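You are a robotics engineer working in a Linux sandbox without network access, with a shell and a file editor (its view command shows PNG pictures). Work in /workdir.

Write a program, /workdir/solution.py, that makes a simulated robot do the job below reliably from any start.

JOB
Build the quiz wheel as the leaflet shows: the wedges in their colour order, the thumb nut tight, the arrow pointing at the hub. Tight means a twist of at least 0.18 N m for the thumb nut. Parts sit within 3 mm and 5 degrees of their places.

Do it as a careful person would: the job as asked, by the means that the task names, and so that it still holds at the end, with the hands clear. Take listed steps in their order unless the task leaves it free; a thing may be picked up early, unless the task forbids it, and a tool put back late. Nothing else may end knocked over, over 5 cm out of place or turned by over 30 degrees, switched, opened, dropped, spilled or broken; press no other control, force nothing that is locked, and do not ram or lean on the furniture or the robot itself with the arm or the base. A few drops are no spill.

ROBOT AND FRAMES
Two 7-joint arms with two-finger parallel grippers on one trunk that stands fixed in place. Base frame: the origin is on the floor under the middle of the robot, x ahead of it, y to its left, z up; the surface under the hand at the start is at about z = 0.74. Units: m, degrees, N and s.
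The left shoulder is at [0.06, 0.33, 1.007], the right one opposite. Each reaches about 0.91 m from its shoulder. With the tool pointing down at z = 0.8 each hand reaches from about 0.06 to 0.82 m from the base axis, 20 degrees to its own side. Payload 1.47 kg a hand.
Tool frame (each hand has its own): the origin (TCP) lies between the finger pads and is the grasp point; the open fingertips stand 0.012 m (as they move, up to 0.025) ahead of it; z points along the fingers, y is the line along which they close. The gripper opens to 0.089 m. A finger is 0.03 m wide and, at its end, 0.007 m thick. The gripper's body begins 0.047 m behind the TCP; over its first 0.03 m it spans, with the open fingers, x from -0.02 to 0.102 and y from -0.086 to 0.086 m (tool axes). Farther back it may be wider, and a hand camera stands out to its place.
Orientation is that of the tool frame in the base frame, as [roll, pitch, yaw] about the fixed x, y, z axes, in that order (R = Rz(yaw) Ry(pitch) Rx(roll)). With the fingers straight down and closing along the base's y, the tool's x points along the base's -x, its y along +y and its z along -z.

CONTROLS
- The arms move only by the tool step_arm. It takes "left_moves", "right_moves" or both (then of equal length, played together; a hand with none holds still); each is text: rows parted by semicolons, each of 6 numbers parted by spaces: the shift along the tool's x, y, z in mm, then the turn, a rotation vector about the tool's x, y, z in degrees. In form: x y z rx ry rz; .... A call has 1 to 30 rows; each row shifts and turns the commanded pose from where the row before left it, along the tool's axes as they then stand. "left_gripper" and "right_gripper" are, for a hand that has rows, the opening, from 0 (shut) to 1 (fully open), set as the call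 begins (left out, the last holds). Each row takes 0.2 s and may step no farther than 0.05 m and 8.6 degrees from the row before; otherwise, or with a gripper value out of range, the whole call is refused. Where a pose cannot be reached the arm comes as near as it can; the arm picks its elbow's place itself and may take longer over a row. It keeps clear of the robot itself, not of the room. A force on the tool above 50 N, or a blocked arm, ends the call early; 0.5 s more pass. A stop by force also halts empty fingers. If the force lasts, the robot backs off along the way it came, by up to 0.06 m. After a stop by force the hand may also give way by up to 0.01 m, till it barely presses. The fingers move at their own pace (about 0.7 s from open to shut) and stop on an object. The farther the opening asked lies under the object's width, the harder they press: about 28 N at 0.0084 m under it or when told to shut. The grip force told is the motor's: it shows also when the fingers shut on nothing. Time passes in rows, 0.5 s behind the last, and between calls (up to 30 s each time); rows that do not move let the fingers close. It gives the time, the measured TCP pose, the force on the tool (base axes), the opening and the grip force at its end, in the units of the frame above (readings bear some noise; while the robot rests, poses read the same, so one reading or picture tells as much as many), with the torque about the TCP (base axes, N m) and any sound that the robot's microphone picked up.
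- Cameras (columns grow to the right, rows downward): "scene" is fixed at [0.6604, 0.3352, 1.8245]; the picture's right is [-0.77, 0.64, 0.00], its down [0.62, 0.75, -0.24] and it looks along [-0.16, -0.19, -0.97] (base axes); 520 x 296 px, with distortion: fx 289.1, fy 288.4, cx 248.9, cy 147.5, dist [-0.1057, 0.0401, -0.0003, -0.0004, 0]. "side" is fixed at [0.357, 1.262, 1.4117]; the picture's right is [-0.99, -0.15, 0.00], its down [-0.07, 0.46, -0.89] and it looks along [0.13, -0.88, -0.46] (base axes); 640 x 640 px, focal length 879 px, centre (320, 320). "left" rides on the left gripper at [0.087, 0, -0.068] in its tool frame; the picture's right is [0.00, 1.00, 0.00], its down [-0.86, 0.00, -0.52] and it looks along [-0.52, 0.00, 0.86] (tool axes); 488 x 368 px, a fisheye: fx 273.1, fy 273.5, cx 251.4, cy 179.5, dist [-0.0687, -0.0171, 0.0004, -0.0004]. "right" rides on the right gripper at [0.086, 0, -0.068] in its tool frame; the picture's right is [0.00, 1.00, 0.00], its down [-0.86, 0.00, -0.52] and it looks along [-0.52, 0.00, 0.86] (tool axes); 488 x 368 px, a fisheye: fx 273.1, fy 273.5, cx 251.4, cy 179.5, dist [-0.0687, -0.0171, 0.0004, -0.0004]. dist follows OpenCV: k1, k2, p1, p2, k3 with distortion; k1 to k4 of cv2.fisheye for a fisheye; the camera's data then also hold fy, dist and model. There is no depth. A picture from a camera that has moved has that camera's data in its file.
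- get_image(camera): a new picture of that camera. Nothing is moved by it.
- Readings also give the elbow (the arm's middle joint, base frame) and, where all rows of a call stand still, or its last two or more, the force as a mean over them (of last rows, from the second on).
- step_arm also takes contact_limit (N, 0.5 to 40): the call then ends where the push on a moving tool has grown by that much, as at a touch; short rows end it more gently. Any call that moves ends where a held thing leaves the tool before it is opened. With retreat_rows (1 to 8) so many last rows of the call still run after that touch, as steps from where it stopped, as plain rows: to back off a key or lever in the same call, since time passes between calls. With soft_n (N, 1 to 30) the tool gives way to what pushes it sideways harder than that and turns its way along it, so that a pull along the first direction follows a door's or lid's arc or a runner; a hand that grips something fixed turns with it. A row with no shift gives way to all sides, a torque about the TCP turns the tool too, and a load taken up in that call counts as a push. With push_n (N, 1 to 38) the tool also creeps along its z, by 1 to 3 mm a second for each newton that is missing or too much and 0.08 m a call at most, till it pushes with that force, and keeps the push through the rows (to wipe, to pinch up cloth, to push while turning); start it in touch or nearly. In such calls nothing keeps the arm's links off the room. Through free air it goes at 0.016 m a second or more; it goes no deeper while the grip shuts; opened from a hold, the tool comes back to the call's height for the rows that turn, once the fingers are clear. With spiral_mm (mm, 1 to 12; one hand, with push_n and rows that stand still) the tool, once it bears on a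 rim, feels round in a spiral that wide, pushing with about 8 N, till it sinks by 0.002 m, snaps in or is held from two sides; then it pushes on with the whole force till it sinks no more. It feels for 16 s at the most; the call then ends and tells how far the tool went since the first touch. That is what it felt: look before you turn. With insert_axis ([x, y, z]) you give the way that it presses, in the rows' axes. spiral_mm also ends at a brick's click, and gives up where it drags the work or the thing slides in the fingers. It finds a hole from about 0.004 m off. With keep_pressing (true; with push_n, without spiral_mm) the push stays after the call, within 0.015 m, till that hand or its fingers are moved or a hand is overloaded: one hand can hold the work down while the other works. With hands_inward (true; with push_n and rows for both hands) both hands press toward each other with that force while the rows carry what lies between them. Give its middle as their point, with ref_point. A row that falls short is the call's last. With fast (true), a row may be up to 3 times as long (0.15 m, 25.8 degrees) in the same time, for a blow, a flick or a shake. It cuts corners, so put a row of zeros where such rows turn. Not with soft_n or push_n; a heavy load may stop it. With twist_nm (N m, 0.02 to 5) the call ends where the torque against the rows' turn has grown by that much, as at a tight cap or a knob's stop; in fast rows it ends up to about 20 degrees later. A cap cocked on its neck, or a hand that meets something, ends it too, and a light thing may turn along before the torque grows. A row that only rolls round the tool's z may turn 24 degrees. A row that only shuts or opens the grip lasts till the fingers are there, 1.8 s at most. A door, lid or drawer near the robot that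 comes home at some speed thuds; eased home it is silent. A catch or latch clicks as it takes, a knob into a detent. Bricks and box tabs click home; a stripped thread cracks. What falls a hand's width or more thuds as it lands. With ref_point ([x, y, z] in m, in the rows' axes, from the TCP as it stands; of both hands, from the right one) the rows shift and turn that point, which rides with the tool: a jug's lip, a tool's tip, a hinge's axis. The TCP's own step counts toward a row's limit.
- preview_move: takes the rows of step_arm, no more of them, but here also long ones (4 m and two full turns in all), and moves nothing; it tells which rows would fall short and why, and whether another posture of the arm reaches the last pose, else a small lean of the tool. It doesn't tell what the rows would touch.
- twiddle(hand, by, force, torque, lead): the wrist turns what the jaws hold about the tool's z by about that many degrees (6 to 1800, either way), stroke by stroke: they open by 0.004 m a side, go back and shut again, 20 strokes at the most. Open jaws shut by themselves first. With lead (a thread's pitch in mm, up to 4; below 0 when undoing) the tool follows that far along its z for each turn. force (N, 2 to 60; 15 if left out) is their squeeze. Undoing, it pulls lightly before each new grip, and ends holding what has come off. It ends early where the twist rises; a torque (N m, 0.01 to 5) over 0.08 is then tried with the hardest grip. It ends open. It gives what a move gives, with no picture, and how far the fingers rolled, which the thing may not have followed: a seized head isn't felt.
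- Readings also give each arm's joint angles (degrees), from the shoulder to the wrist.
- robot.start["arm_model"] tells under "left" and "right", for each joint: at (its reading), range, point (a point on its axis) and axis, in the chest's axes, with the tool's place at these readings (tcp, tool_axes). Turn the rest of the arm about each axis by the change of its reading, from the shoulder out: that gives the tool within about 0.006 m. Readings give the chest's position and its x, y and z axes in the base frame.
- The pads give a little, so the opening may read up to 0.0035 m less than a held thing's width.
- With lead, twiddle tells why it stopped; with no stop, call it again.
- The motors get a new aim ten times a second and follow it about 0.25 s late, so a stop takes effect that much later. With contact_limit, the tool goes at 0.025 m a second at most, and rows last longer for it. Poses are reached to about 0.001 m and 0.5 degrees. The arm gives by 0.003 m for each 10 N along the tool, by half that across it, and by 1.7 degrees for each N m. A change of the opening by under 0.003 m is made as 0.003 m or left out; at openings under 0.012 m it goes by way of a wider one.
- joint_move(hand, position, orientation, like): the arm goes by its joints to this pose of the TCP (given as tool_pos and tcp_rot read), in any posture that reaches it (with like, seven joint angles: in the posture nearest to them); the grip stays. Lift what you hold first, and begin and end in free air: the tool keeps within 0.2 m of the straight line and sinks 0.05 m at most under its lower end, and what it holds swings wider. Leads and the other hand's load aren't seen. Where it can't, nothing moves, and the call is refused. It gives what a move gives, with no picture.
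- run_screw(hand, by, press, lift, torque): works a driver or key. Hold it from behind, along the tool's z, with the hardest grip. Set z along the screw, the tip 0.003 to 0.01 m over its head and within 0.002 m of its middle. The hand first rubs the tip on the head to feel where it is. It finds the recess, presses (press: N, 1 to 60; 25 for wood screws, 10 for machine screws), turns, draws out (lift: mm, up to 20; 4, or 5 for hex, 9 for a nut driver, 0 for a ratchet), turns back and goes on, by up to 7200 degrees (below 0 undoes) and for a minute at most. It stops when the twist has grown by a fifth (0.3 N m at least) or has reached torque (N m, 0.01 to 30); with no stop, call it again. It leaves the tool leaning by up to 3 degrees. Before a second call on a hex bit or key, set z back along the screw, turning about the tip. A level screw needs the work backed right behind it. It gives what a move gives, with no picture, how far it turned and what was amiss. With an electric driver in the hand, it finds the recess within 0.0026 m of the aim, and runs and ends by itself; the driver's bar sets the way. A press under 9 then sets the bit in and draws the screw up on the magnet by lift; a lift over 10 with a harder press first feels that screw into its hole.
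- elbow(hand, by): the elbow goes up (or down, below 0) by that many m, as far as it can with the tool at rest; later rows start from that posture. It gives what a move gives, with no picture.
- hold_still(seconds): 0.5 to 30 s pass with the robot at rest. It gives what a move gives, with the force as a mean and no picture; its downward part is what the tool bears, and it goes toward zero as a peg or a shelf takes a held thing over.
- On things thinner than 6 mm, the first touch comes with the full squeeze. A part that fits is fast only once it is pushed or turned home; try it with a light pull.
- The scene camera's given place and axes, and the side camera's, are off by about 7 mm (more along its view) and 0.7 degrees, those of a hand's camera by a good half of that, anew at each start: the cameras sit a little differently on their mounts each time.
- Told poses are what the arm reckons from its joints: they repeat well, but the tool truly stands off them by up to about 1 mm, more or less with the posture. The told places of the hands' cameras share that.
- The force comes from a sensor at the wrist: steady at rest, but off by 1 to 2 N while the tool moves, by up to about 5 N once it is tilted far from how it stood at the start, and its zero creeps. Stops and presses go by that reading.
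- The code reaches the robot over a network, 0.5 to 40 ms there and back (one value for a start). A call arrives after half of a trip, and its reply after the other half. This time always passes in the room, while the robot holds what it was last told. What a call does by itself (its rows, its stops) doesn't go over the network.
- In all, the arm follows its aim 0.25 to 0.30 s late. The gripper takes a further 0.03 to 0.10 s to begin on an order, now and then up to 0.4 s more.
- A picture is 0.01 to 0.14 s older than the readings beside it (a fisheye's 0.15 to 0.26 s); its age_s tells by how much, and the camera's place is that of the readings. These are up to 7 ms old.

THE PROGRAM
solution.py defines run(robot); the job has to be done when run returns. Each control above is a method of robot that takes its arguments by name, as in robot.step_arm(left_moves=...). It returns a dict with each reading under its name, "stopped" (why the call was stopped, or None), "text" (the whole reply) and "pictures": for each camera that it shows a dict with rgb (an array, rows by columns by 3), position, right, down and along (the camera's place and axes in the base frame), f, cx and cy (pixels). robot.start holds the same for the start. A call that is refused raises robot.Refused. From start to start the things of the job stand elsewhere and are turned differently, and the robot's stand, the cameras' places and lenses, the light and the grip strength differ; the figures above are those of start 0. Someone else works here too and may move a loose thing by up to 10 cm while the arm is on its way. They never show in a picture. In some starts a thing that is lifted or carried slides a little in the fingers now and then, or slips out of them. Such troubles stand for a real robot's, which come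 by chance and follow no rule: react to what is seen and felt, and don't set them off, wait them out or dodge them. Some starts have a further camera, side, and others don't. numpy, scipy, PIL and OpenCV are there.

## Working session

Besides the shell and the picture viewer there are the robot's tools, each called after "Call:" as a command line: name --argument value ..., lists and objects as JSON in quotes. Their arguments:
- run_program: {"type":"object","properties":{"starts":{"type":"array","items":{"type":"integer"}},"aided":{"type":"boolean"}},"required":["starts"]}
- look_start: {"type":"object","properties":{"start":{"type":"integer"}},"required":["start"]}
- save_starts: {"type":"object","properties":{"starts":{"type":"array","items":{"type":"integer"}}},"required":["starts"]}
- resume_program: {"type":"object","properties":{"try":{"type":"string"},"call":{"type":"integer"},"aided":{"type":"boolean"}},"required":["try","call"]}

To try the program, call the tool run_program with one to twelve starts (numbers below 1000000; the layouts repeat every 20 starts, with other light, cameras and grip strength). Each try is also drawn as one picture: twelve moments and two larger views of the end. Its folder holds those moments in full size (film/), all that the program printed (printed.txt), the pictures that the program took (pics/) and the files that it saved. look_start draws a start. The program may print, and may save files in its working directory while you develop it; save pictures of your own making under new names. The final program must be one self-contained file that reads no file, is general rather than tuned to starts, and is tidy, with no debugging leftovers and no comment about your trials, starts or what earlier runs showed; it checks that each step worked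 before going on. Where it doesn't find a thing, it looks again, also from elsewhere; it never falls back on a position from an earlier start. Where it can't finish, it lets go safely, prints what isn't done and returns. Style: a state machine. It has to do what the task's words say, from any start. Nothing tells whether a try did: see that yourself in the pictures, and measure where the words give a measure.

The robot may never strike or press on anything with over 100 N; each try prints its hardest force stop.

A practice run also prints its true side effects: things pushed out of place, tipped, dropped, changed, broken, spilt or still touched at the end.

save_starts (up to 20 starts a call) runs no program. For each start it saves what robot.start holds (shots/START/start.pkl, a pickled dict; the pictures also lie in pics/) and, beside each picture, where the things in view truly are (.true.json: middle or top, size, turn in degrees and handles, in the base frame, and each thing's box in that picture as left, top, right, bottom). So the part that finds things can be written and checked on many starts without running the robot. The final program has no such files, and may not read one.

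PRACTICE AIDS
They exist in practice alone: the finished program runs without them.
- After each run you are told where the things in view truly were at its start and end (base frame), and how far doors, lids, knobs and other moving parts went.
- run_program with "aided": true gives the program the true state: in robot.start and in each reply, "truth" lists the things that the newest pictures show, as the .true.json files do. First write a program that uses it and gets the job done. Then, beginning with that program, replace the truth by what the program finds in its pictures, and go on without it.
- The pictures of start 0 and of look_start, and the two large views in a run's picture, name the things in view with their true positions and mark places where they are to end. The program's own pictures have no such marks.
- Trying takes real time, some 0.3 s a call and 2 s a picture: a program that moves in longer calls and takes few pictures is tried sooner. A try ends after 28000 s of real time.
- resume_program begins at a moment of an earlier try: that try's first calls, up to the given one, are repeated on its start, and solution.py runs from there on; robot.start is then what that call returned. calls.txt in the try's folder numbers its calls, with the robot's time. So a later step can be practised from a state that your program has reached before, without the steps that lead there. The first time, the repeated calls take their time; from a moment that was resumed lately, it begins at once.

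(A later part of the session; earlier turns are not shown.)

```bash
cd /workdir; cat > t2.py <<'E'
import json,glob
from collections import defaultdict
T=defaultdict(list)
for s in range(20):
    seen={}
    for f in glob.glob(f'shots/{s}/pics/*.true.json'):
        for t in json.load(open(f))['things']:
            seen[(t['name'],tuple(t['centre']))]=t
    for k,t in seen.items():
        T[t['name']].append((s,t))
for n in T:
    print(n, T[n][0][1]['size'], set(k for s,t in T[n] for k in t))
    if 'wedge' in n and 'board' not in n:
        for s,t in T[n]:
            if t['tilt'] or t['foot_top_z'][0]!=0.748: print('  ',s,t['centre'],t['yaw'],t['tilt'],t['foot_top_z'])
    else:
        for s,t in T[n]: print('  ',s,t['centre'],t['yaw'],t['tilt'],t['foot_top_z'])
E
python3 t2.py
```

```text
quiz wheel base [0.17, 0.26, 0.084] {'box', 'yaw', 'size', 'tilt', 'name', 'foot_top_z', 'centre'}
   0 [0.564, 0.043, 0.782] -88.0 0 [0.74, 0.823]
   1 [0.458, 0.106, 0.782] -90.0 0 [0.74, 0.823]
   2 [0.529, -0.085, 0.782] -94.0 0 [0.74, 0.823]
   3 [0.516, -0.058, 0.782] -91.0 0 [0.74, 0.823]
   4 [0.57, -0.005, 0.782] -87.0 0 [0.74, 0.823]
   5 [0.477, -0.014, 0.782] -95.0 0 [0.74, 0.823]
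   6 [0.503, -0.003, 0.782] -93.0 0 [0.74, 0.823]
   7 [0.539, 0.005, 0.782] -87.0 0 [0.74, 0.823]
   8 [0.587, 0.067, 0.782] -87.0 0 [0.74, 0.823]
   9 [0.497, -0.066, 0.782] -93.0 0 [0.74, 0.823]
   10 [0.435, 0.031, 0.782] -90.0 0 [0.74, 0.823]
   11 [0.571, -0.001, 0.782] -85.0 0 [0.74, 0.823]
   12 [0.376, -0.06, 0.782] -85.0 0 [0.74, 0.823]
   13 [0.415, 0.048, 0.782] -90.0 0 [0.74, 0.823]
   14 [0.51, 0.048, 0.782] -88.0 0 [0.74, 0.823]
   15 [0.562, 0.001, 0.782] -92.0 0 [0.74, 0.823]
   16 [0.379, 0.08, 0.782] -94.0 0 [0.74, 0.823]
   17 [0.545, 0.048, 0.782] 99.0 0 [0.74, 0.823]
   18 [0.436, 0.04, 0.782] -90.0 0 [0.74, 0.823]
   19 [0.415, -0.052, 0.782] -90.0 0 [0.74, 0.823]
bearing collar [0.03, 0.03, 0.012] {'box', 'yaw', 'size', 'tilt', 'name', 'foot_top_z', 'centre'}
   0 [0.557, -0.099, 0.758] -115.0 0 [0.752, 0.764]
   1 [0.454, -0.03, 0.754] 118.0 45 [0.737, 0.772]
   2 [0.538, -0.241, 0.758] 85.0 0 [0.752, 0.764]
   3 [0.509, -0.185, 0.754] -99.0 45 [0.739, 0.77]
   4 [0.531, -0.151, 0.758] -130.0 0 [0.752, 0.764]
   5 [0.304, -0.186, 0.754] 162.0 43 [0.737, 0.771]
   6 [0.4, -0.132, 0.753] 66.0 38 [0.737, 0.77]
   7 [0.398, -0.155, 0.754] -87.0 45 [0.739, 0.77]
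   8 [0.569, -0.096, 0.758] 134.0 0 [0.752, 0.764]
   9 [0.418, -0.213, 0.758] 128.0 0 [0.752, 0.764]
   10 [0.321, -0.109, 0.758] -87.0 0 [0.752, 0.764]
   11 [0.458, -0.143, 0.754] 130.0 42 [0.737, 0.77]
   12 [0.271, -0.217, 0.758] -139.0 0 [0.752, 0.764]
   13 [0.304, -0.109, 0.758] -116.0 0 [0.752, 0.764]
   14 [0.558, -0.086, 0.758] -170.0 0 [0.752, 0.764]
   15 [0.403, -0.175, 0.754] 156.0 43 [0.737, 0.771]
   16 [0.423, -0.058, 0.758] 83.0 0 [0.752, 0.764]
   17 [0.528, -0.1, 0.758] -24.0 0 [0.752, 0.764]
   18 [0.492, -0.083, 0.754] -145.0 43 [0.735, 0.773]
   19 [0.26, -0.235, 0.758] -119.0 0 [0.752, 0.764]
wheel dish [0.2, 0.2, 0.03] {'box', 'yaw', 'size', 'tilt', 'name', 'foot_top_z', 'centre'}
   0 [0.62, -0.241, 0.767] 89.0 0 [0.752, 0.782]
   1 [0.488, -0.186, 0.767] 95.0 0 [0.752, 0.782]
   2 [0.543, -0.38, 0.767] 94.0 0 [0.752, 0.782]
   3 [0.595, -0.348, 0.767] 87.0 0 [0.752, 0.782]
   4 [0.65, -0.292, 0.767] 90.0 0 [0.752, 0.782]
   5 [0.503, -0.284, 0.767] 92.0 0 [0.752, 0.782]
   6 [0.55, -0.292, 0.767] 90.0 0 [0.752, 0.782]
   7 [0.599, -0.281, 0.767] 92.0 0 [0.752, 0.782]
   8 [0.65, -0.242, 0.767] 90.0 0 [0.752, 0.782]
   9 [0.548, -0.349, 0.767] 92.0 0 [0.752, 0.782]
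   10 [0.45, -0.251, 0.767] 88.0 0 [0.752, 0.782]
   11 [0.65, -0.292, 0.767] 90.0 0 [0.752, 0.782]
   12 [0.453, -0.345, 0.767] 87.0 0 [0.752, 0.782]
   13 [0.459, -0.245, 0.767] 88.0 0 [0.752, 0.782]
   14 [0.541, -0.222, 0.767] 95.0 0 [0.752, 0.782]
   15 [0.6, -0.292, 0.767] 90.0 0 [0.752, 0.782]
   16 [0.45, -0.192, 0.767] 90.0 0 [0.752, 0.782]
   17 [0.607, -0.232, 0.767] 93.0 0 [0.752, 0.782]
   18 [0.45, -0.242, 0.767] 90.0 0 [0.752, 0.782]
   19 [0.44, -0.317, 0.767] 95.0 0 [0.752, 0.782]
blue wedge [0.072, 0.074, 0.026] {'box', 'yaw', 'size', 'tilt', 'name', 'foot_top_z', 'centre'}
yellow wedge [0.072, 0.074, 0.026] {'box', 'yaw', 'size', 'tilt', 'name', 'foot_top_z', 'centre'}
red wedge [0.072, 0.074, 0.026] {'box', 'yaw', 'size', 'tilt', 'name', 'foot_top_z', 'centre'}
   0 [0.606, 0.499, 0.76] -64.0 9 [0.739, 0.78]
   1 [0.506, 0.574, 0.757] 142.0 11 [0.735, 0.779]
   3 [0.555, 0.41, 0.758] -149.0 8 [0.738, 0.778]
   4 [0.599, 0.463, 0.758] 173.0 8 [0.739, 0.777]
   8 [0.456, 0.221, 0.76] 168.0 11 [0.739, 0.781]
   10 [0.438, 0.554, 0.753] -96.0 0 [0.74, 0.766]
   11 [0.659, 0.451, 0.759] -32.0 9 [0.739, 0.78]
   12 [0.434, 0.439, 0.753] 177.0 0 [0.74, 0.766]
   13 [0.458, 0.496, 0.759] -92.0 11 [0.74, 0.779]
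   14 [0.553, 0.495, 0.76] -11.0 12 [0.739, 0.782]
   16 [0.416, 0.591, 0.753] 18.0 0 [0.74, 0.766]
green wedge [0.072, 0.074, 0.026] {'box', 'yaw', 'size', 'tilt', 'name', 'foot_top_z', 'centre'}
   1 [0.314, 0.564, 0.753] -62.0 0 [0.74, 0.766]
   2 [0.4, 0.359, 0.753] -63.0 0 [0.74, 0.766]
   5 [0.321, 0.446, 0.76] -60.0 9 [0.739, 0.781]
   7 [0.473, 0.479, 0.753] -165.0 0 [0.74, 0.766]
   8 [0.487, 0.532, 0.753] 164.0 0 [0.74, 0.766]
   11 [0.52, 0.463, 0.758] -16.0 8 [0.739, 0.777]
   16 [0.268, 0.563, 0.758] 2.0 8 [0.74, 0.776]
   18 [0.338, 0.495, 0.76] -44.0 10 [0.739, 0.782]
   19 [0.316, 0.392, 0.761] 80.0 12 [0.739, 0.782]
hub disc [0.046, 0.046, 0.009] {'box', 'yaw', 'size', 'tilt', 'name', 'foot_top_z', 'centre'}
   0 [0.621, -0.087, 0.756] -79.0 32 [0.737, 0.774]
   1 [0.347, -0.048, 0.756] 154.0 0 [0.752, 0.761]
   2 [0.383, -0.352, 0.756] 94.0 0 [0.752, 0.761]
   3 [0.589, -0.205, 0.756] 70.0 0 [0.752, 0.761]
   4 [0.457, -0.248, 0.755] 40.0 31 [0.735, 0.776]
   5 [0.344, -0.248, 0.756] 92.0 0 [0.752, 0.761]
   6 [0.392, -0.252, 0.756] 90.0 0 [0.752, 0.761]
   7 [0.402, -0.233, 0.755] 131.0 29 [0.735, 0.774]
   8 [0.492, -0.202, 0.756] 90.0 0 [0.752, 0.761]
   9 [0.391, -0.282, 0.756] 155.0 0 [0.752, 0.761]
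   10 [0.43, -0.096, 0.756] 5.0 33 [0.738, 0.774]
   11 [0.492, -0.252, 0.756] 90.0 0 [0.752, 0.761]
   12 [0.298, -0.297, 0.756] 87.0 0 [0.752, 0.761]
   13 [0.303, -0.199, 0.756] 88.0 0 [0.752, 0.761]
   14 [0.38, -0.196, 0.756] 95.0 0 [0.752, 0.761]
   15 [0.442, -0.252, 0.756] 90.0 0 [0.752, 0.761]
   16 [0.253, -0.142, 0.754] 77.0 26 [0.737, 0.77]
   17 [0.447, -0.2, 0.756] 93.0 0 [0.752, 0.761]
   18 [0.292, -0.202, 0.756] 90.0 0 [0.752, 0.761]
   19 [0.279, -0.291, 0.756] 95.0 0 [0.752, 0.761]
arrow pointer [0.028, 0.05, 0.074] {'box', 'yaw', 'size', 'tilt', 'name', 'foot_top_z', 'centre'}
   0 [0.431, -0.375, 0.755] -56.0 99 [0.727, 0.782]
   1 [0.312, -0.348, 0.753] -42.0 96 [0.727, 0.778]
   2 [0.406, -0.231, 0.749] 94.0 59 [0.708, 0.789]
   3 [0.432, -0.436, 0.791] 177.0 2 [0.753, 0.828]
   4 [0.475, -0.431, 0.766] 125.0 29 [0.722, 0.811]
   5 [0.282, -0.382, 0.746] -124.0 83 [0.719, 0.772]
   6 [0.36, -0.453, 0.754] 69.0 97 [0.727, 0.78]
   7 [0.444, -0.384, 0.791] -178.0 2 [0.753, 0.828]
   8 [0.491, -0.081, 0.753] -58.0 72 [0.72, 0.785]
   9 [0.392, -0.45, 0.791] -178.0 2 [0.753, 0.828]
   10 [0.246, -0.307, 0.753] 9.0 72 [0.72, 0.785]
   11 [0.492, -0.389, 0.791] -180.0 2 [0.753, 0.828]
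   12 [0.253, -0.458, 0.753] -88.0 96 [0.727, 0.779]
   13 [0.429, -0.091, 0.753] 175.0 96 [0.727, 0.779]
   14 [0.393, -0.333, 0.791] -175.0 2 [0.753, 0.828]
   15 [0.526, -0.146, 0.752] -149.0 90 [0.728, 0.776]
   16 [0.308, -0.335, 0.753] 158.0 72 [0.72, 0.785]
   17 [0.415, -0.319, 0.754] -32.0 97 [0.727, 0.78]
   18 [0.304, -0.41, 0.751] 170.0 82 [0.732, 0.769]
   19 [0.265, -0.474, 0.751] 137.0 82 [0.732, 0.769]
thumb nut [0.032, 0.032, 0.016] {'box', 'yaw', 'size', 'tilt', 'name', 'foot_top_z', 'centre'}
   0 [0.483, -0.321, 0.76] -40.0 0 [0.752, 0.768]
   1 [0.34, -0.196, 0.76] -110.0 0 [0.752, 0.768]
   2 [0.388, -0.422, 0.76] 94.0 0 [0.752, 0.768]
   3 [0.457, -0.354, 0.76] -58.0 0 [0.752, 0.768]
   4 [0.479, -0.321, 0.761] 11.0 6 [0.751, 0.771]
   5 [0.317, -0.323, 0.76] 90.0 0 [0.752, 0.768]
   6 [0.392, -0.322, 0.76] 90.0 0 [0.752, 0.768]
   7 [0.416, -0.303, 0.76] -73.0 0 [0.752, 0.768]
   8 [0.492, -0.272, 0.76] 90.0 0 [0.752, 0.768]
   9 [0.369, -0.384, 0.76] 178.0 0 [0.752, 0.768]
   10 [0.311, -0.221, 0.76] 102.0 0 [0.752, 0.768]
   11 [0.492, -0.322, 0.76] 90.0 0 [0.752, 0.768]
   12 [0.316, -0.396, 0.76] 167.0 0 [0.752, 0.768]
   13 [0.317, -0.26, 0.76] 141.0 3 [0.751, 0.769]
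   14 [0.36, -0.276, 0.76] -145.0 0 [0.752, 0.768]
   15 [0.442, -0.322, 0.76] 90.0 0 [0.752, 0.768]
   16 [0.292, -0.222, 0.76] 90.0 0 [0.752, 0.768]
   17 [0.474, -0.265, 0.76] -97.0 0 [0.752, 0.768]
   18 [0.27, -0.322, 0.76] 179.0 0 [0.752, 0.768]
   19 [0.285, -0.36, 0.76] 95.0 0 [0.752, 0.768]
wheel parts board [0.304, 0.3, 0.036] {'box', 'yaw', 'size', 'tilt', 'name', 'foot_top_z', 'centre'}
   0 [0.58, -0.24, 0.758] -91.0 0 [0.74, 0.776]
   1 [0.448, -0.19, 0.758] -85.0 0 [0.74, 0.776]
   2 [0.503, -0.383, 0.758] -86.0 0 [0.74, 0.776]
   3 [0.555, -0.345, 0.758] -93.0 0 [0.74, 0.776]
   4 [0.61, -0.292, 0.758] -90.0 0 [0.74, 0.776]
   5 [0.463, -0.285, 0.758] -88.0 0 [0.74, 0.776]
   6 [0.51, -0.292, 0.758] -90.0 0 [0.74, 0.776]
   7 [0.559, -0.283, 0.758] -88.0 0 [0.74, 0.776]
   8 [0.61, -0.242, 0.758] -90.0 0 [0.74, 0.776]
   9 [0.508, -0.35, 0.758] -88.0 0 [0.74, 0.776]
   12 [0.413, -0.343, 0.758] -93.0 0 [0.74, 0.776]
   13 [0.419, -0.244, 0.758] -92.0 0 [0.74, 0.776]
   14 [0.501, -0.225, 0.758] -85.0 0 [0.74, 0.776]
   15 [0.56, -0.292, 0.758] -90.0 0 [0.74, 0.776]
   17 [0.567, -0.234, 0.758] -87.0 0 [0.74, 0.776]
   19 [0.4, -0.32, 0.758] -85.0 0 [0.74, 0.776]
wedge board [0.304, 0.3, 0.008] {'box', 'yaw', 'size', 'tilt', 'name', 'foot_top_z', 'centre'}
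   0 [0.56, 0.338, 0.744] -90.0 0 [0.74, 0.748]
   1 [0.46, 0.388, 0.744] -90.0 0 [0.74, 0.748]
   2 [0.509, 0.18, 0.744] -91.0 0 [0.74, 0.748]
   3 [0.56, 0.237, 0.744] -85.0 0 [0.74, 0.748]
   4 [0.616, 0.289, 0.744] -91.0 0 [0.74, 0.748]
   5 [0.448, 0.285, 0.744] -91.0 0 [0.74, 0.748]
   6 [0.503, 0.285, 0.744] -94.0 0 [0.74, 0.748]
   7 [0.555, 0.277, 0.744] -95.0 0 [0.74, 0.748]
   8 [0.61, 0.338, 0.744] -90.0 0 [0.74, 0.748]
   9 [0.525, 0.237, 0.744] -92.0 0 [0.74, 0.748]
   10 [0.414, 0.33, 0.744] -89.0 0 [0.74, 0.748]
   11 [0.61, 0.288, 0.744] -90.0 0 [0.74, 0.748]
   12 [0.41, 0.238, 0.744] -90.0 0 [0.74, 0.748]
   13 [0.396, 0.337, 0.744] -93.0 0 [0.74, 0.748]
   14 [0.528, 0.337, 0.744] -88.0 0 [0.74, 0.748]
   15 [0.56, 0.288, 0.744] -90.0 0 [0.74, 0.748]
   16 [0.41, 0.388, 0.744] -90.0 0 [0.74, 0.748]
   17 [0.56, 0.338, 0.744] -90.0 0 [0.74, 0.748]
   18 [0.41, 0.338, 0.744] -90.0 0 [0.74, 0.748]
   19 [0.41, 0.238, 0.744] -90.0 0 [0.74, 0.748]
quiz wheel leaflet [0.42, 0.193, 0.265] {'box', 'yaw', 'size', 'tilt', 'name', 'foot_top_z', 'centre'}
   10 [0.753, 0.03, 0.873] -88.0 0 [0.74, 1.005]
   16 [0.731, 0.105, 0.873] -90.0 0 [0.74, 1.005]
   18 [0.723, 0.114, 0.873] -82.0 0 [0.74, 1.005]
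```

```bash
cd /workdir; python3 -c "
import pickle,cv2
d=pickle.load(open('shots/6/start.pkl','rb'))
im=d['pictures']['side']['rgb'][:,:,::-1]
cv2.imwrite('v/a.png',cv2.resize(im[120:380,330:640],None,fx=4,fy=4,interpolation=cv2.INTER_CUBIC))
d=pickle.load(open('shots/5/start.pkl','rb'))
im=d['pictures']['side']['rgb'][:,:,::-1]
cv2.imwrite('v/b.png',cv2.resize(im[250:600,220:640],None,fx=3,fy=3,interpolation=cv2.INTER_CUBIC))
"
```

```text
(no output)
```

View /workdir/v/a.png

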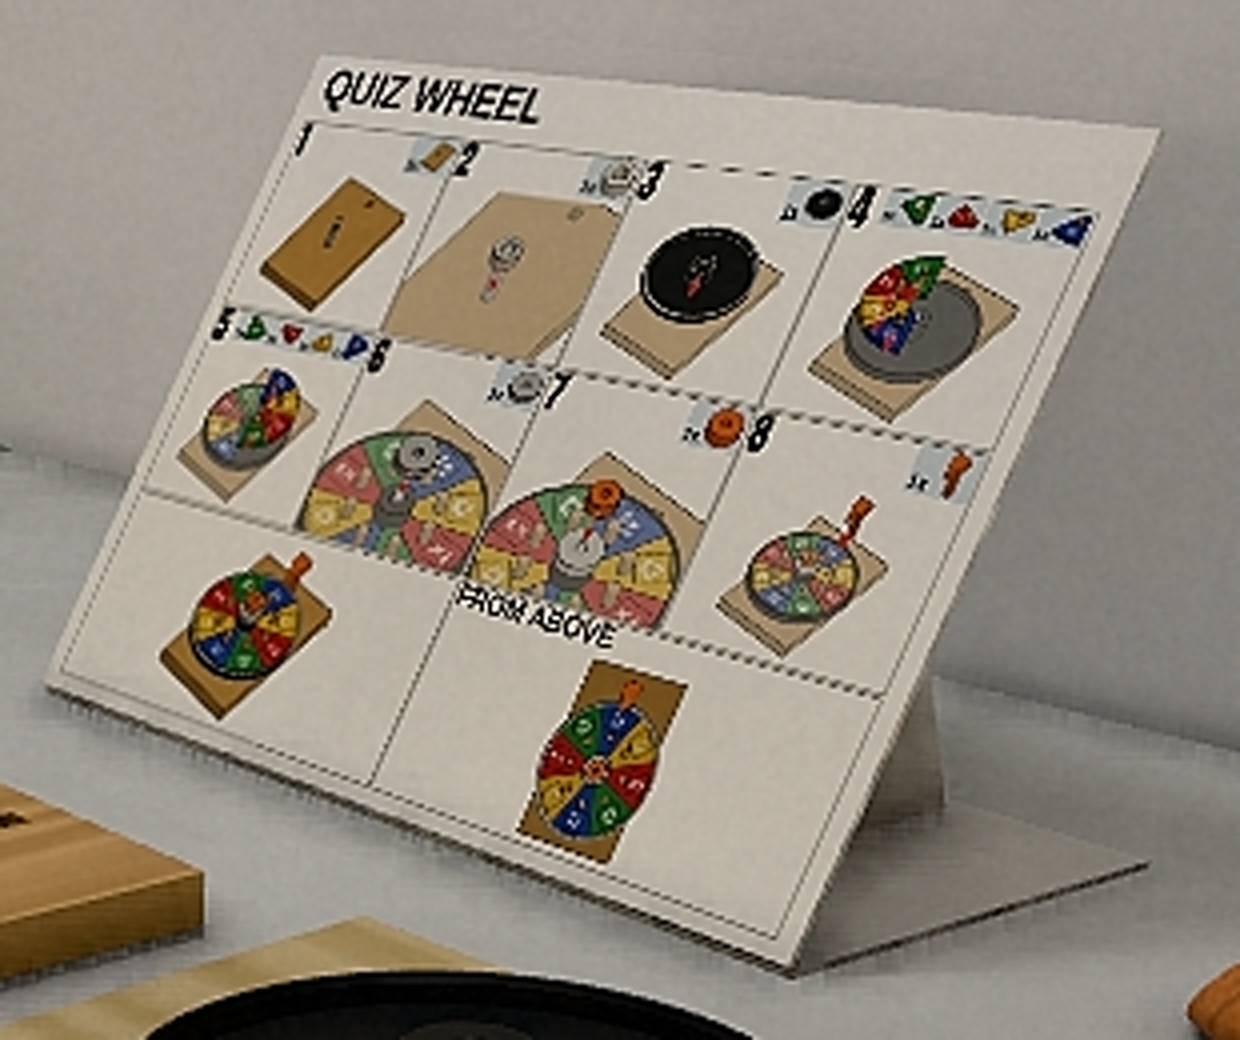

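View /workdir/v/b.png

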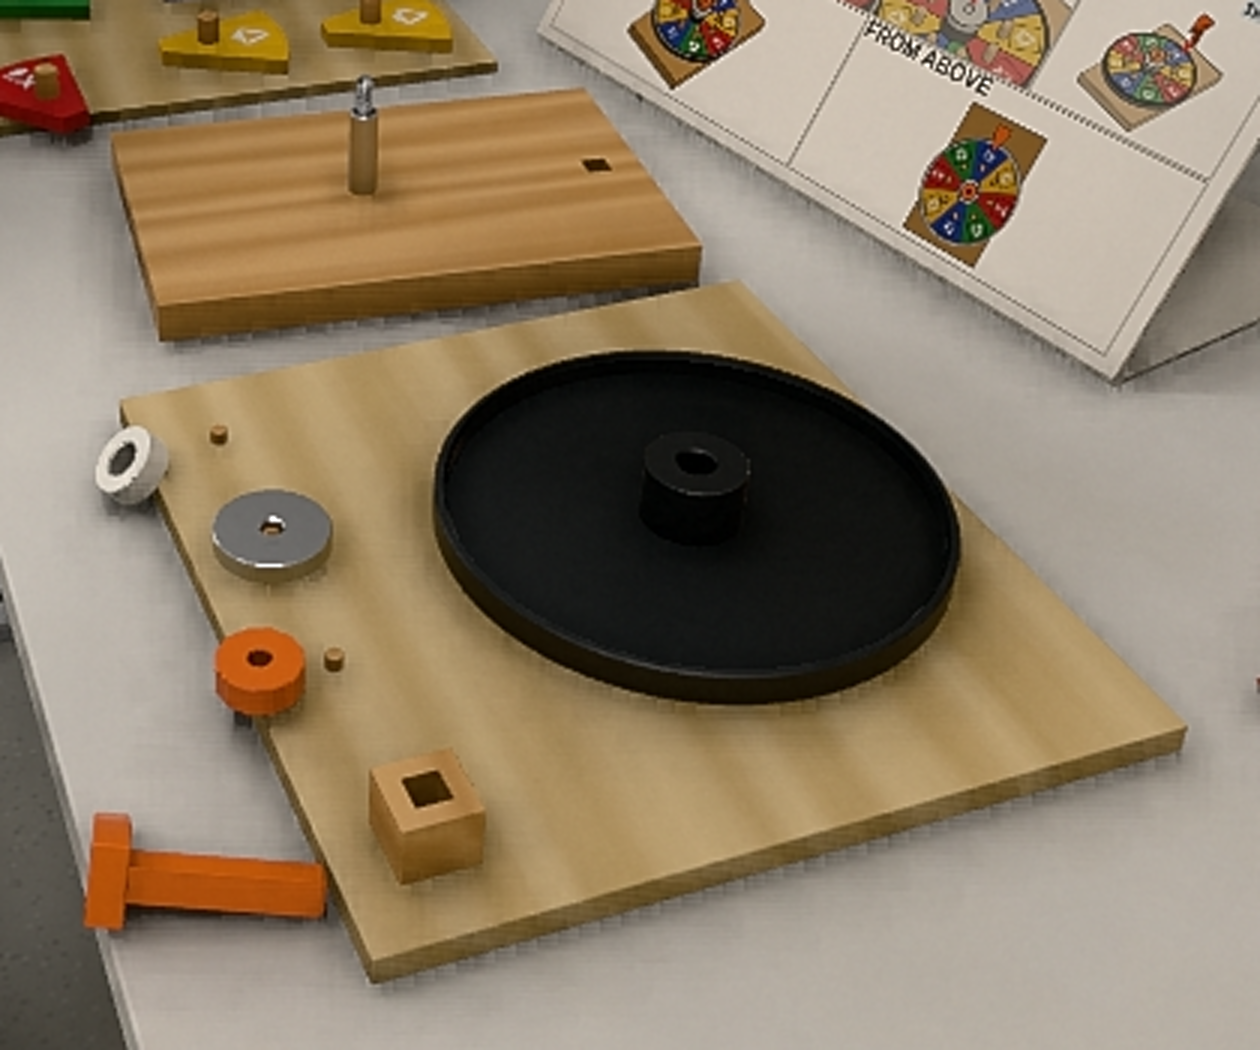

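```bash
cd /workdir; cat > t1.py <<'E'
import pickle, cv2, numpy as np
ims=[]
# approx leaflet centres in side montage (431 px tiles)
C={1:(370,190),2:(370,210),3:(60,190),4:(355,230),5:(340,200),6:(310,190),7:(110,150),8:(350,220),9:(50,220),10:(320,180),11:(340,210),12:(60,200),13:(60,190),14:(70,190),15:(330,190),16:(340,180),17:(70,170),18:(330,180),19:(350,170),0:(50,220)}
for s in range(20):
    d=pickle.load(open(f'shots/{s}/start.pkl','rb'))
    im=d['pictures']['side']['rgb'][:,:,::-1]
    cx,cy=np.array(C[s])*640/431
    x0=int(np.clip(cx-120,0,400)); y0=int(np.clip(cy-100,0,400))
    c=cv2.resize(im[y0:y0+220,x0:x0+240],None,fx=2,fy=2,interpolation=cv2.INTER_CUBIC)
    cv2.putText(c,str(s),(5,20),0,0.7,(0,0,255),2)
    ims.append(c)
cv2.imwrite('v/a.png',np.vstack([np.hstack(ims[i:i+4]) for i in range(0,20,4)]))
E
python3 t1.py
```

```text
(no output)
```

View /workdir/v/a.png

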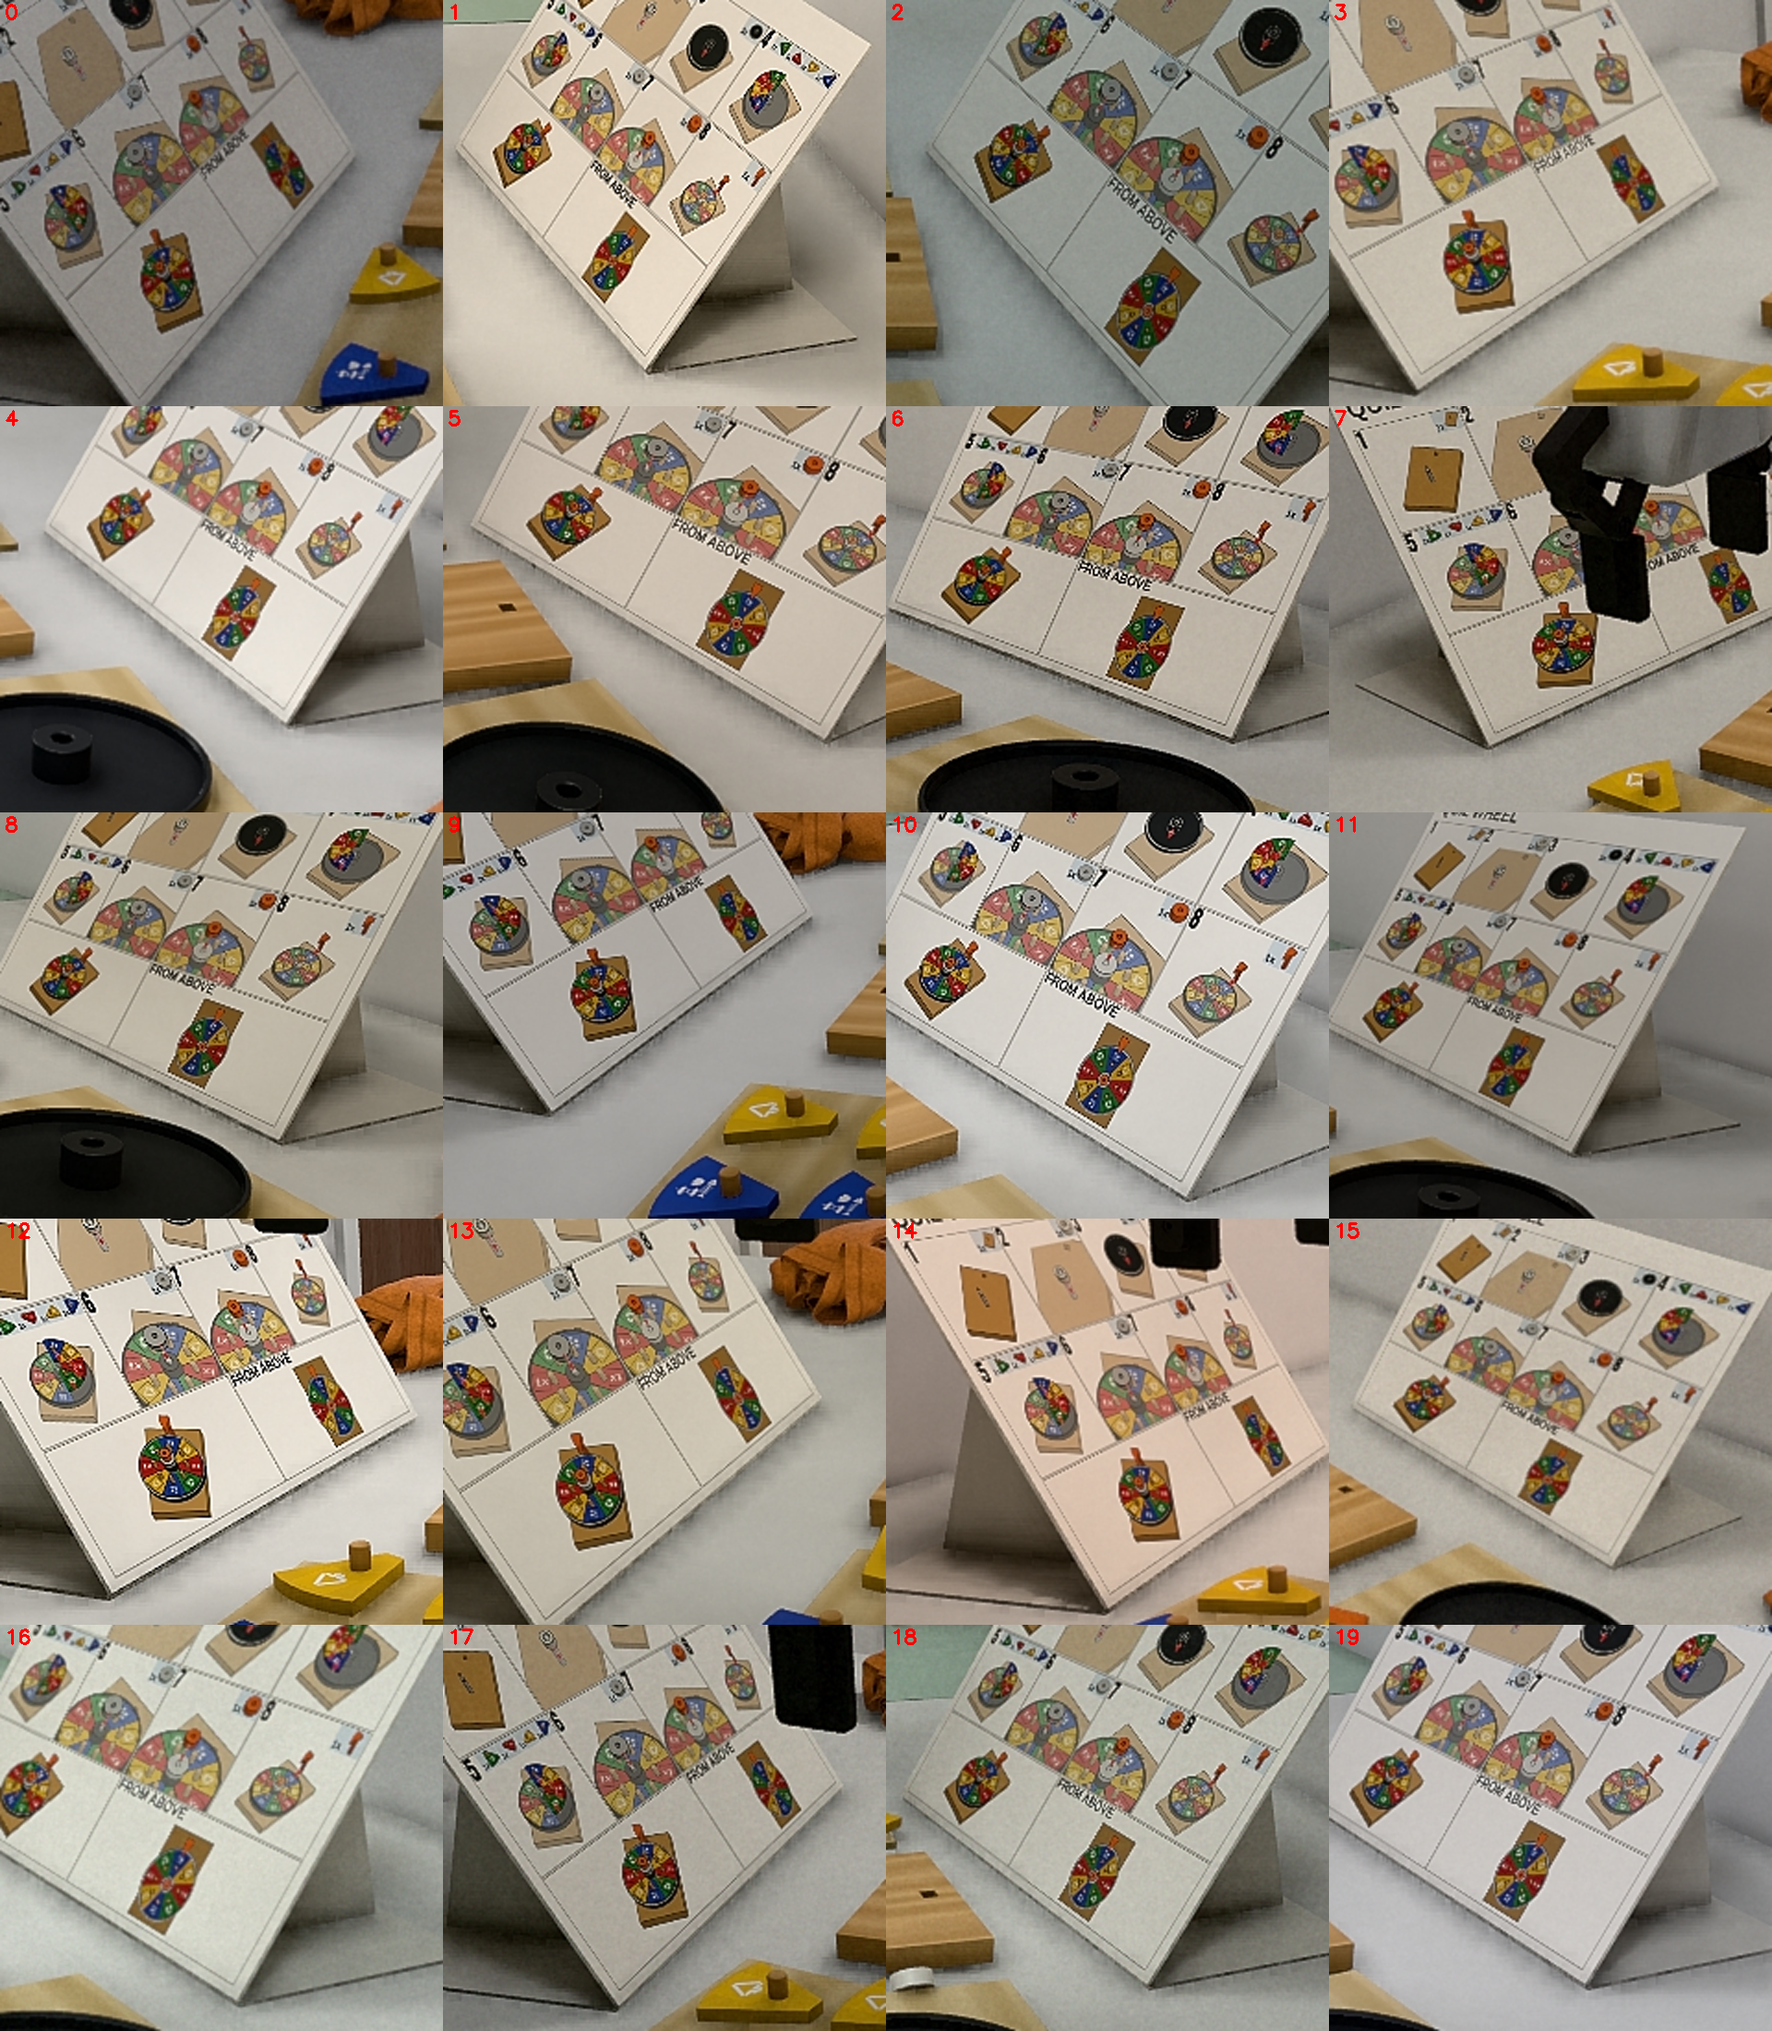

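Call:
look_start --start 17

```text
time_s: 0.0
left_tool_pos: [0.447, 0.424, 1.0477]
left_tcp_rot: [180.0, -0.1, 179.9]
left_force: [0.0, 0.0, 0.0]
left_ft_torque: [0.0, 0.0, 0.0]
left_grip_width: 0.0888
left_finger_force: 0.0
left_joint angles: [-68.2, -23.9, 45.3, 119.3, 17.0, 78.6, 151.0]
left_elbow: [0.0629, 0.2371, 1.2899]
right_tool_pos: [0.4608, -0.0456, 1.0289]
right_tcp_rot: [180.0, -0.1, 180.0]
right_force: [0.0, 0.0, 0.0]
right_ft_torque: [0.0, 0.0, 0.0]
right_grip_width: 0.0888
right_finger_force: 0.2
right_joint angles: [29.5, 2.5, 6.0, 103.8, -0.2, 73.8, -144.5]
right_elbow: [0.114, -0.293, 1.2971]
chest position: [0.0, 0.0001, 1.007]
chest axes: [[1.0, 0.0, 0.0], [0.0, 1.0, 0.0], [0.0, 0.0, 1.0]]
pictures: runs/002_start17/pics/000_scene.png, runs/002_start17/pics/000_right.png, runs/002_start17/pics/000_left.png, runs/002_start17/pics/000_side.png
```

View /workdir/runs/002_start17/pics/000_side.png

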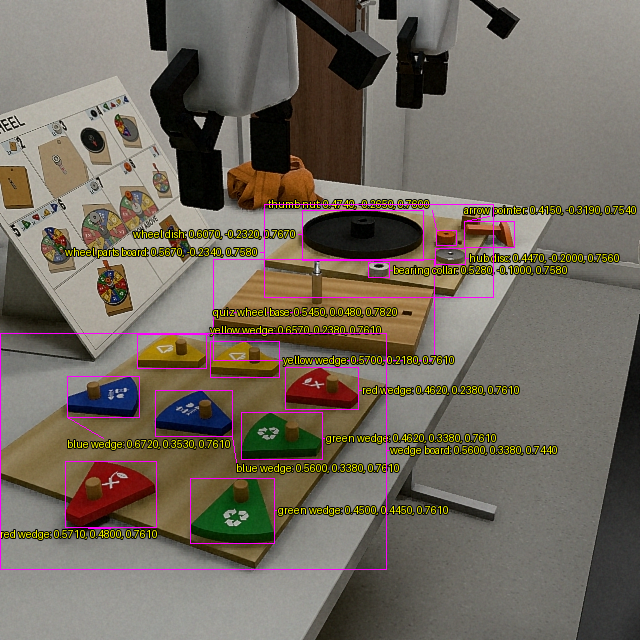

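```bash
cd /workdir; python3 -c "
import pickle,cv2,numpy as np
ims=[]
for s in (0,2,8,13,16,18):
    d=pickle.load(open(f'shots/{s}/start.pkl','rb'))
    ims.append(np.hstack([d['pictures'][c]['rgb'][:,:,::-1] for c in ('right','left')]))
cv2.imwrite('v/a.png',np.vstack([np.hstack(ims[i:i+2]) for i in range(0,6,2)]))
for s in range(20):
    d=pickle.load(open(f'shots/{s}/start.pkl','rb'))
    print(s,d['left_joint angles'],d['right_joint angles'],d['pictures']['right']['cx'],d['pictures']['right']['dist'])
"
```

```text
0 [80.0, -53.3, -42.0, 124.7, -32.8, 98.6, -133.7] [30.5, 2.3, 5.0, 101.6, -0.2, 76.1, -144.5] 251.4 [-0.0687 -0.0171  0.0004 -0.0004]
1 [-71.2, -25.1, 35.7, 122.0, 14.6, 79.2, 139.1] [38.1, 14.4, 6.3, 86.3, -1.6, 79.4, -135.5] 251.4 [-0.0687 -0.0171  0.0004 -0.0004]
2 [61.9, -19.2, -33.4, 119.7, -10.8, 76.7, -147.7] [30.2, -3.7, 0.2, 117.6, 0.0, 66.1, -149.7] 251.4 [-0.0687 -0.0171  0.0004 -0.0004]
3 [71.5, -18.2, -46.9, 116.8, -13.6, 76.3, -150.7] [59.6, -25.7, -21.9, 120.7, -9.4, 83.4, -139.0] 251.4 [-0.0687 -0.0171  0.0004 -0.0004]
4 [37.5, -21.7, -15.3, 120.7, -5.7, 80.4, -155.8] [48.9, -18.1, -11.5, 115.7, -3.6, 82.0, -141.5] 251.4 [-0.0687 -0.0171  0.0004 -0.0004]
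5 [-81.5, -23.9, 62.1, 116.9, 21.6, 75.8, 152.8] [29.1, 0.7, 5.1, 104.9, -0.1, 74.4, -145.7] 251.4 [-0.0687 -0.0171  0.0004 -0.0004]
6 [62.1, -45.1, -34.1, 125.2, -23.5, 94.2, -145.3] [43.0, -7.8, -13.4, 110.8, -1.9, 76.8, -149.9] 251.4 [-0.0687 -0.0171  0.0004 -0.0004]
7 [-60.0, -20.5, 47.5, 117.5, 15.3, 77.1, 162.2] [36.9, -12.2, 1.4, 110.2, 0.3, 82.0, -141.7] 251.4 [-0.0687 -0.0171  0.0004 -0.0004]
8 [54.5, -31.8, -40.6, 127.0, -20.4, 78.9, -157.5] [4.8, 11.1, 28.9, 93.7, -5.4, 76.7, -145.4] 251.4 [-0.0687 -0.0171  0.0004 -0.0004]
9 [60.6, -30.7, -33.0, 119.2, -16.3, 87.4, -148.0] [30.0, -6.1, -0.4, 109.5, -0.1, 76.5, -150.4] 251.4 [-0.0687 -0.0171  0.0004 -0.0004]
10 [-29.9, -17.4, 5.3, 118.2, 1.6, 79.1, 154.8] [29.1, 5.2, 8.6, 99.3, -0.8, 75.6, -142.1] 251.4 [-0.0687 -0.0171  0.0004 -0.0004]
11 [81.3, -49.7, -44.4, 125.5, -32.3, 93.8, -133.6] [36.5, -9.5, 3.4, 107.2, 0.7, 82.4, -140.2] 251.4 [-0.0687 -0.0171  0.0004 -0.0004]
12 [30.1, -22.7, -19.0, 131.0, -7.7, 70.7, -165.0] [59.8, -22.8, -21.2, 117.4, -8.1, 84.2, -139.2] 251.4 [-0.0687 -0.0171  0.0004 -0.0004]
13 [-33.0, -13.8, 16.4, 119.4, 4.1, 74.1, 162.0] [45.2, 4.5, 4.1, 95.0, -0.3, 80.6, -130.7] 251.4 [-0.0687 -0.0171  0.0004 -0.0004]
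14 [-75.2, -19.3, 53.0, 119.5, 16.1, 73.0, 151.5] [23.7, 2.5, 11.9, 105.3, -0.5, 72.2, -144.3] 251.4 [-0.0687 -0.0171  0.0004 -0.0004]
15 [-30.0, -21.6, 17.0, 125.5, 6.4, 75.4, 164.2] [44.1, -13.9, -5.7, 115.6, -1.4, 78.2, -141.2] 251.4 [-0.0687 -0.0171  0.0004 -0.0004]
16 [-43.7, -14.6, 22.7, 119.7, 5.9, 73.9, 156.9] [34.2, 12.7, 8.9, 93.7, -2.0, 73.8, -136.5] 251.4 [-0.0687 -0.0171  0.0004 -0.0004]
17 [-68.2, -23.9, 45.3, 119.3, 17.0, 78.6, 151.0] [29.5, 2.5, 6.0, 103.8, -0.2, 73.8, -144.5] 251.4 [-0.0687 -0.0171  0.0004 -0.0004]
18 [-39.9, -18.5, 19.1, 115.1, 6.0, 82.4, 157.5] [27.6, 5.2, 10.1, 90.7, -1.0, 84.2, -142.2] 251.4 [-0.0687 -0.0171  0.0004 -0.0004]
19 [33.3, -32.1, -16.3, 126.2, -8.6, 84.9, -159.9] [61.8, -21.4, -22.6, 118.6, -8.2, 81.4, -138.2] 251.4 [-0.0687 -0.0171  0.0004 -0.0004]
```

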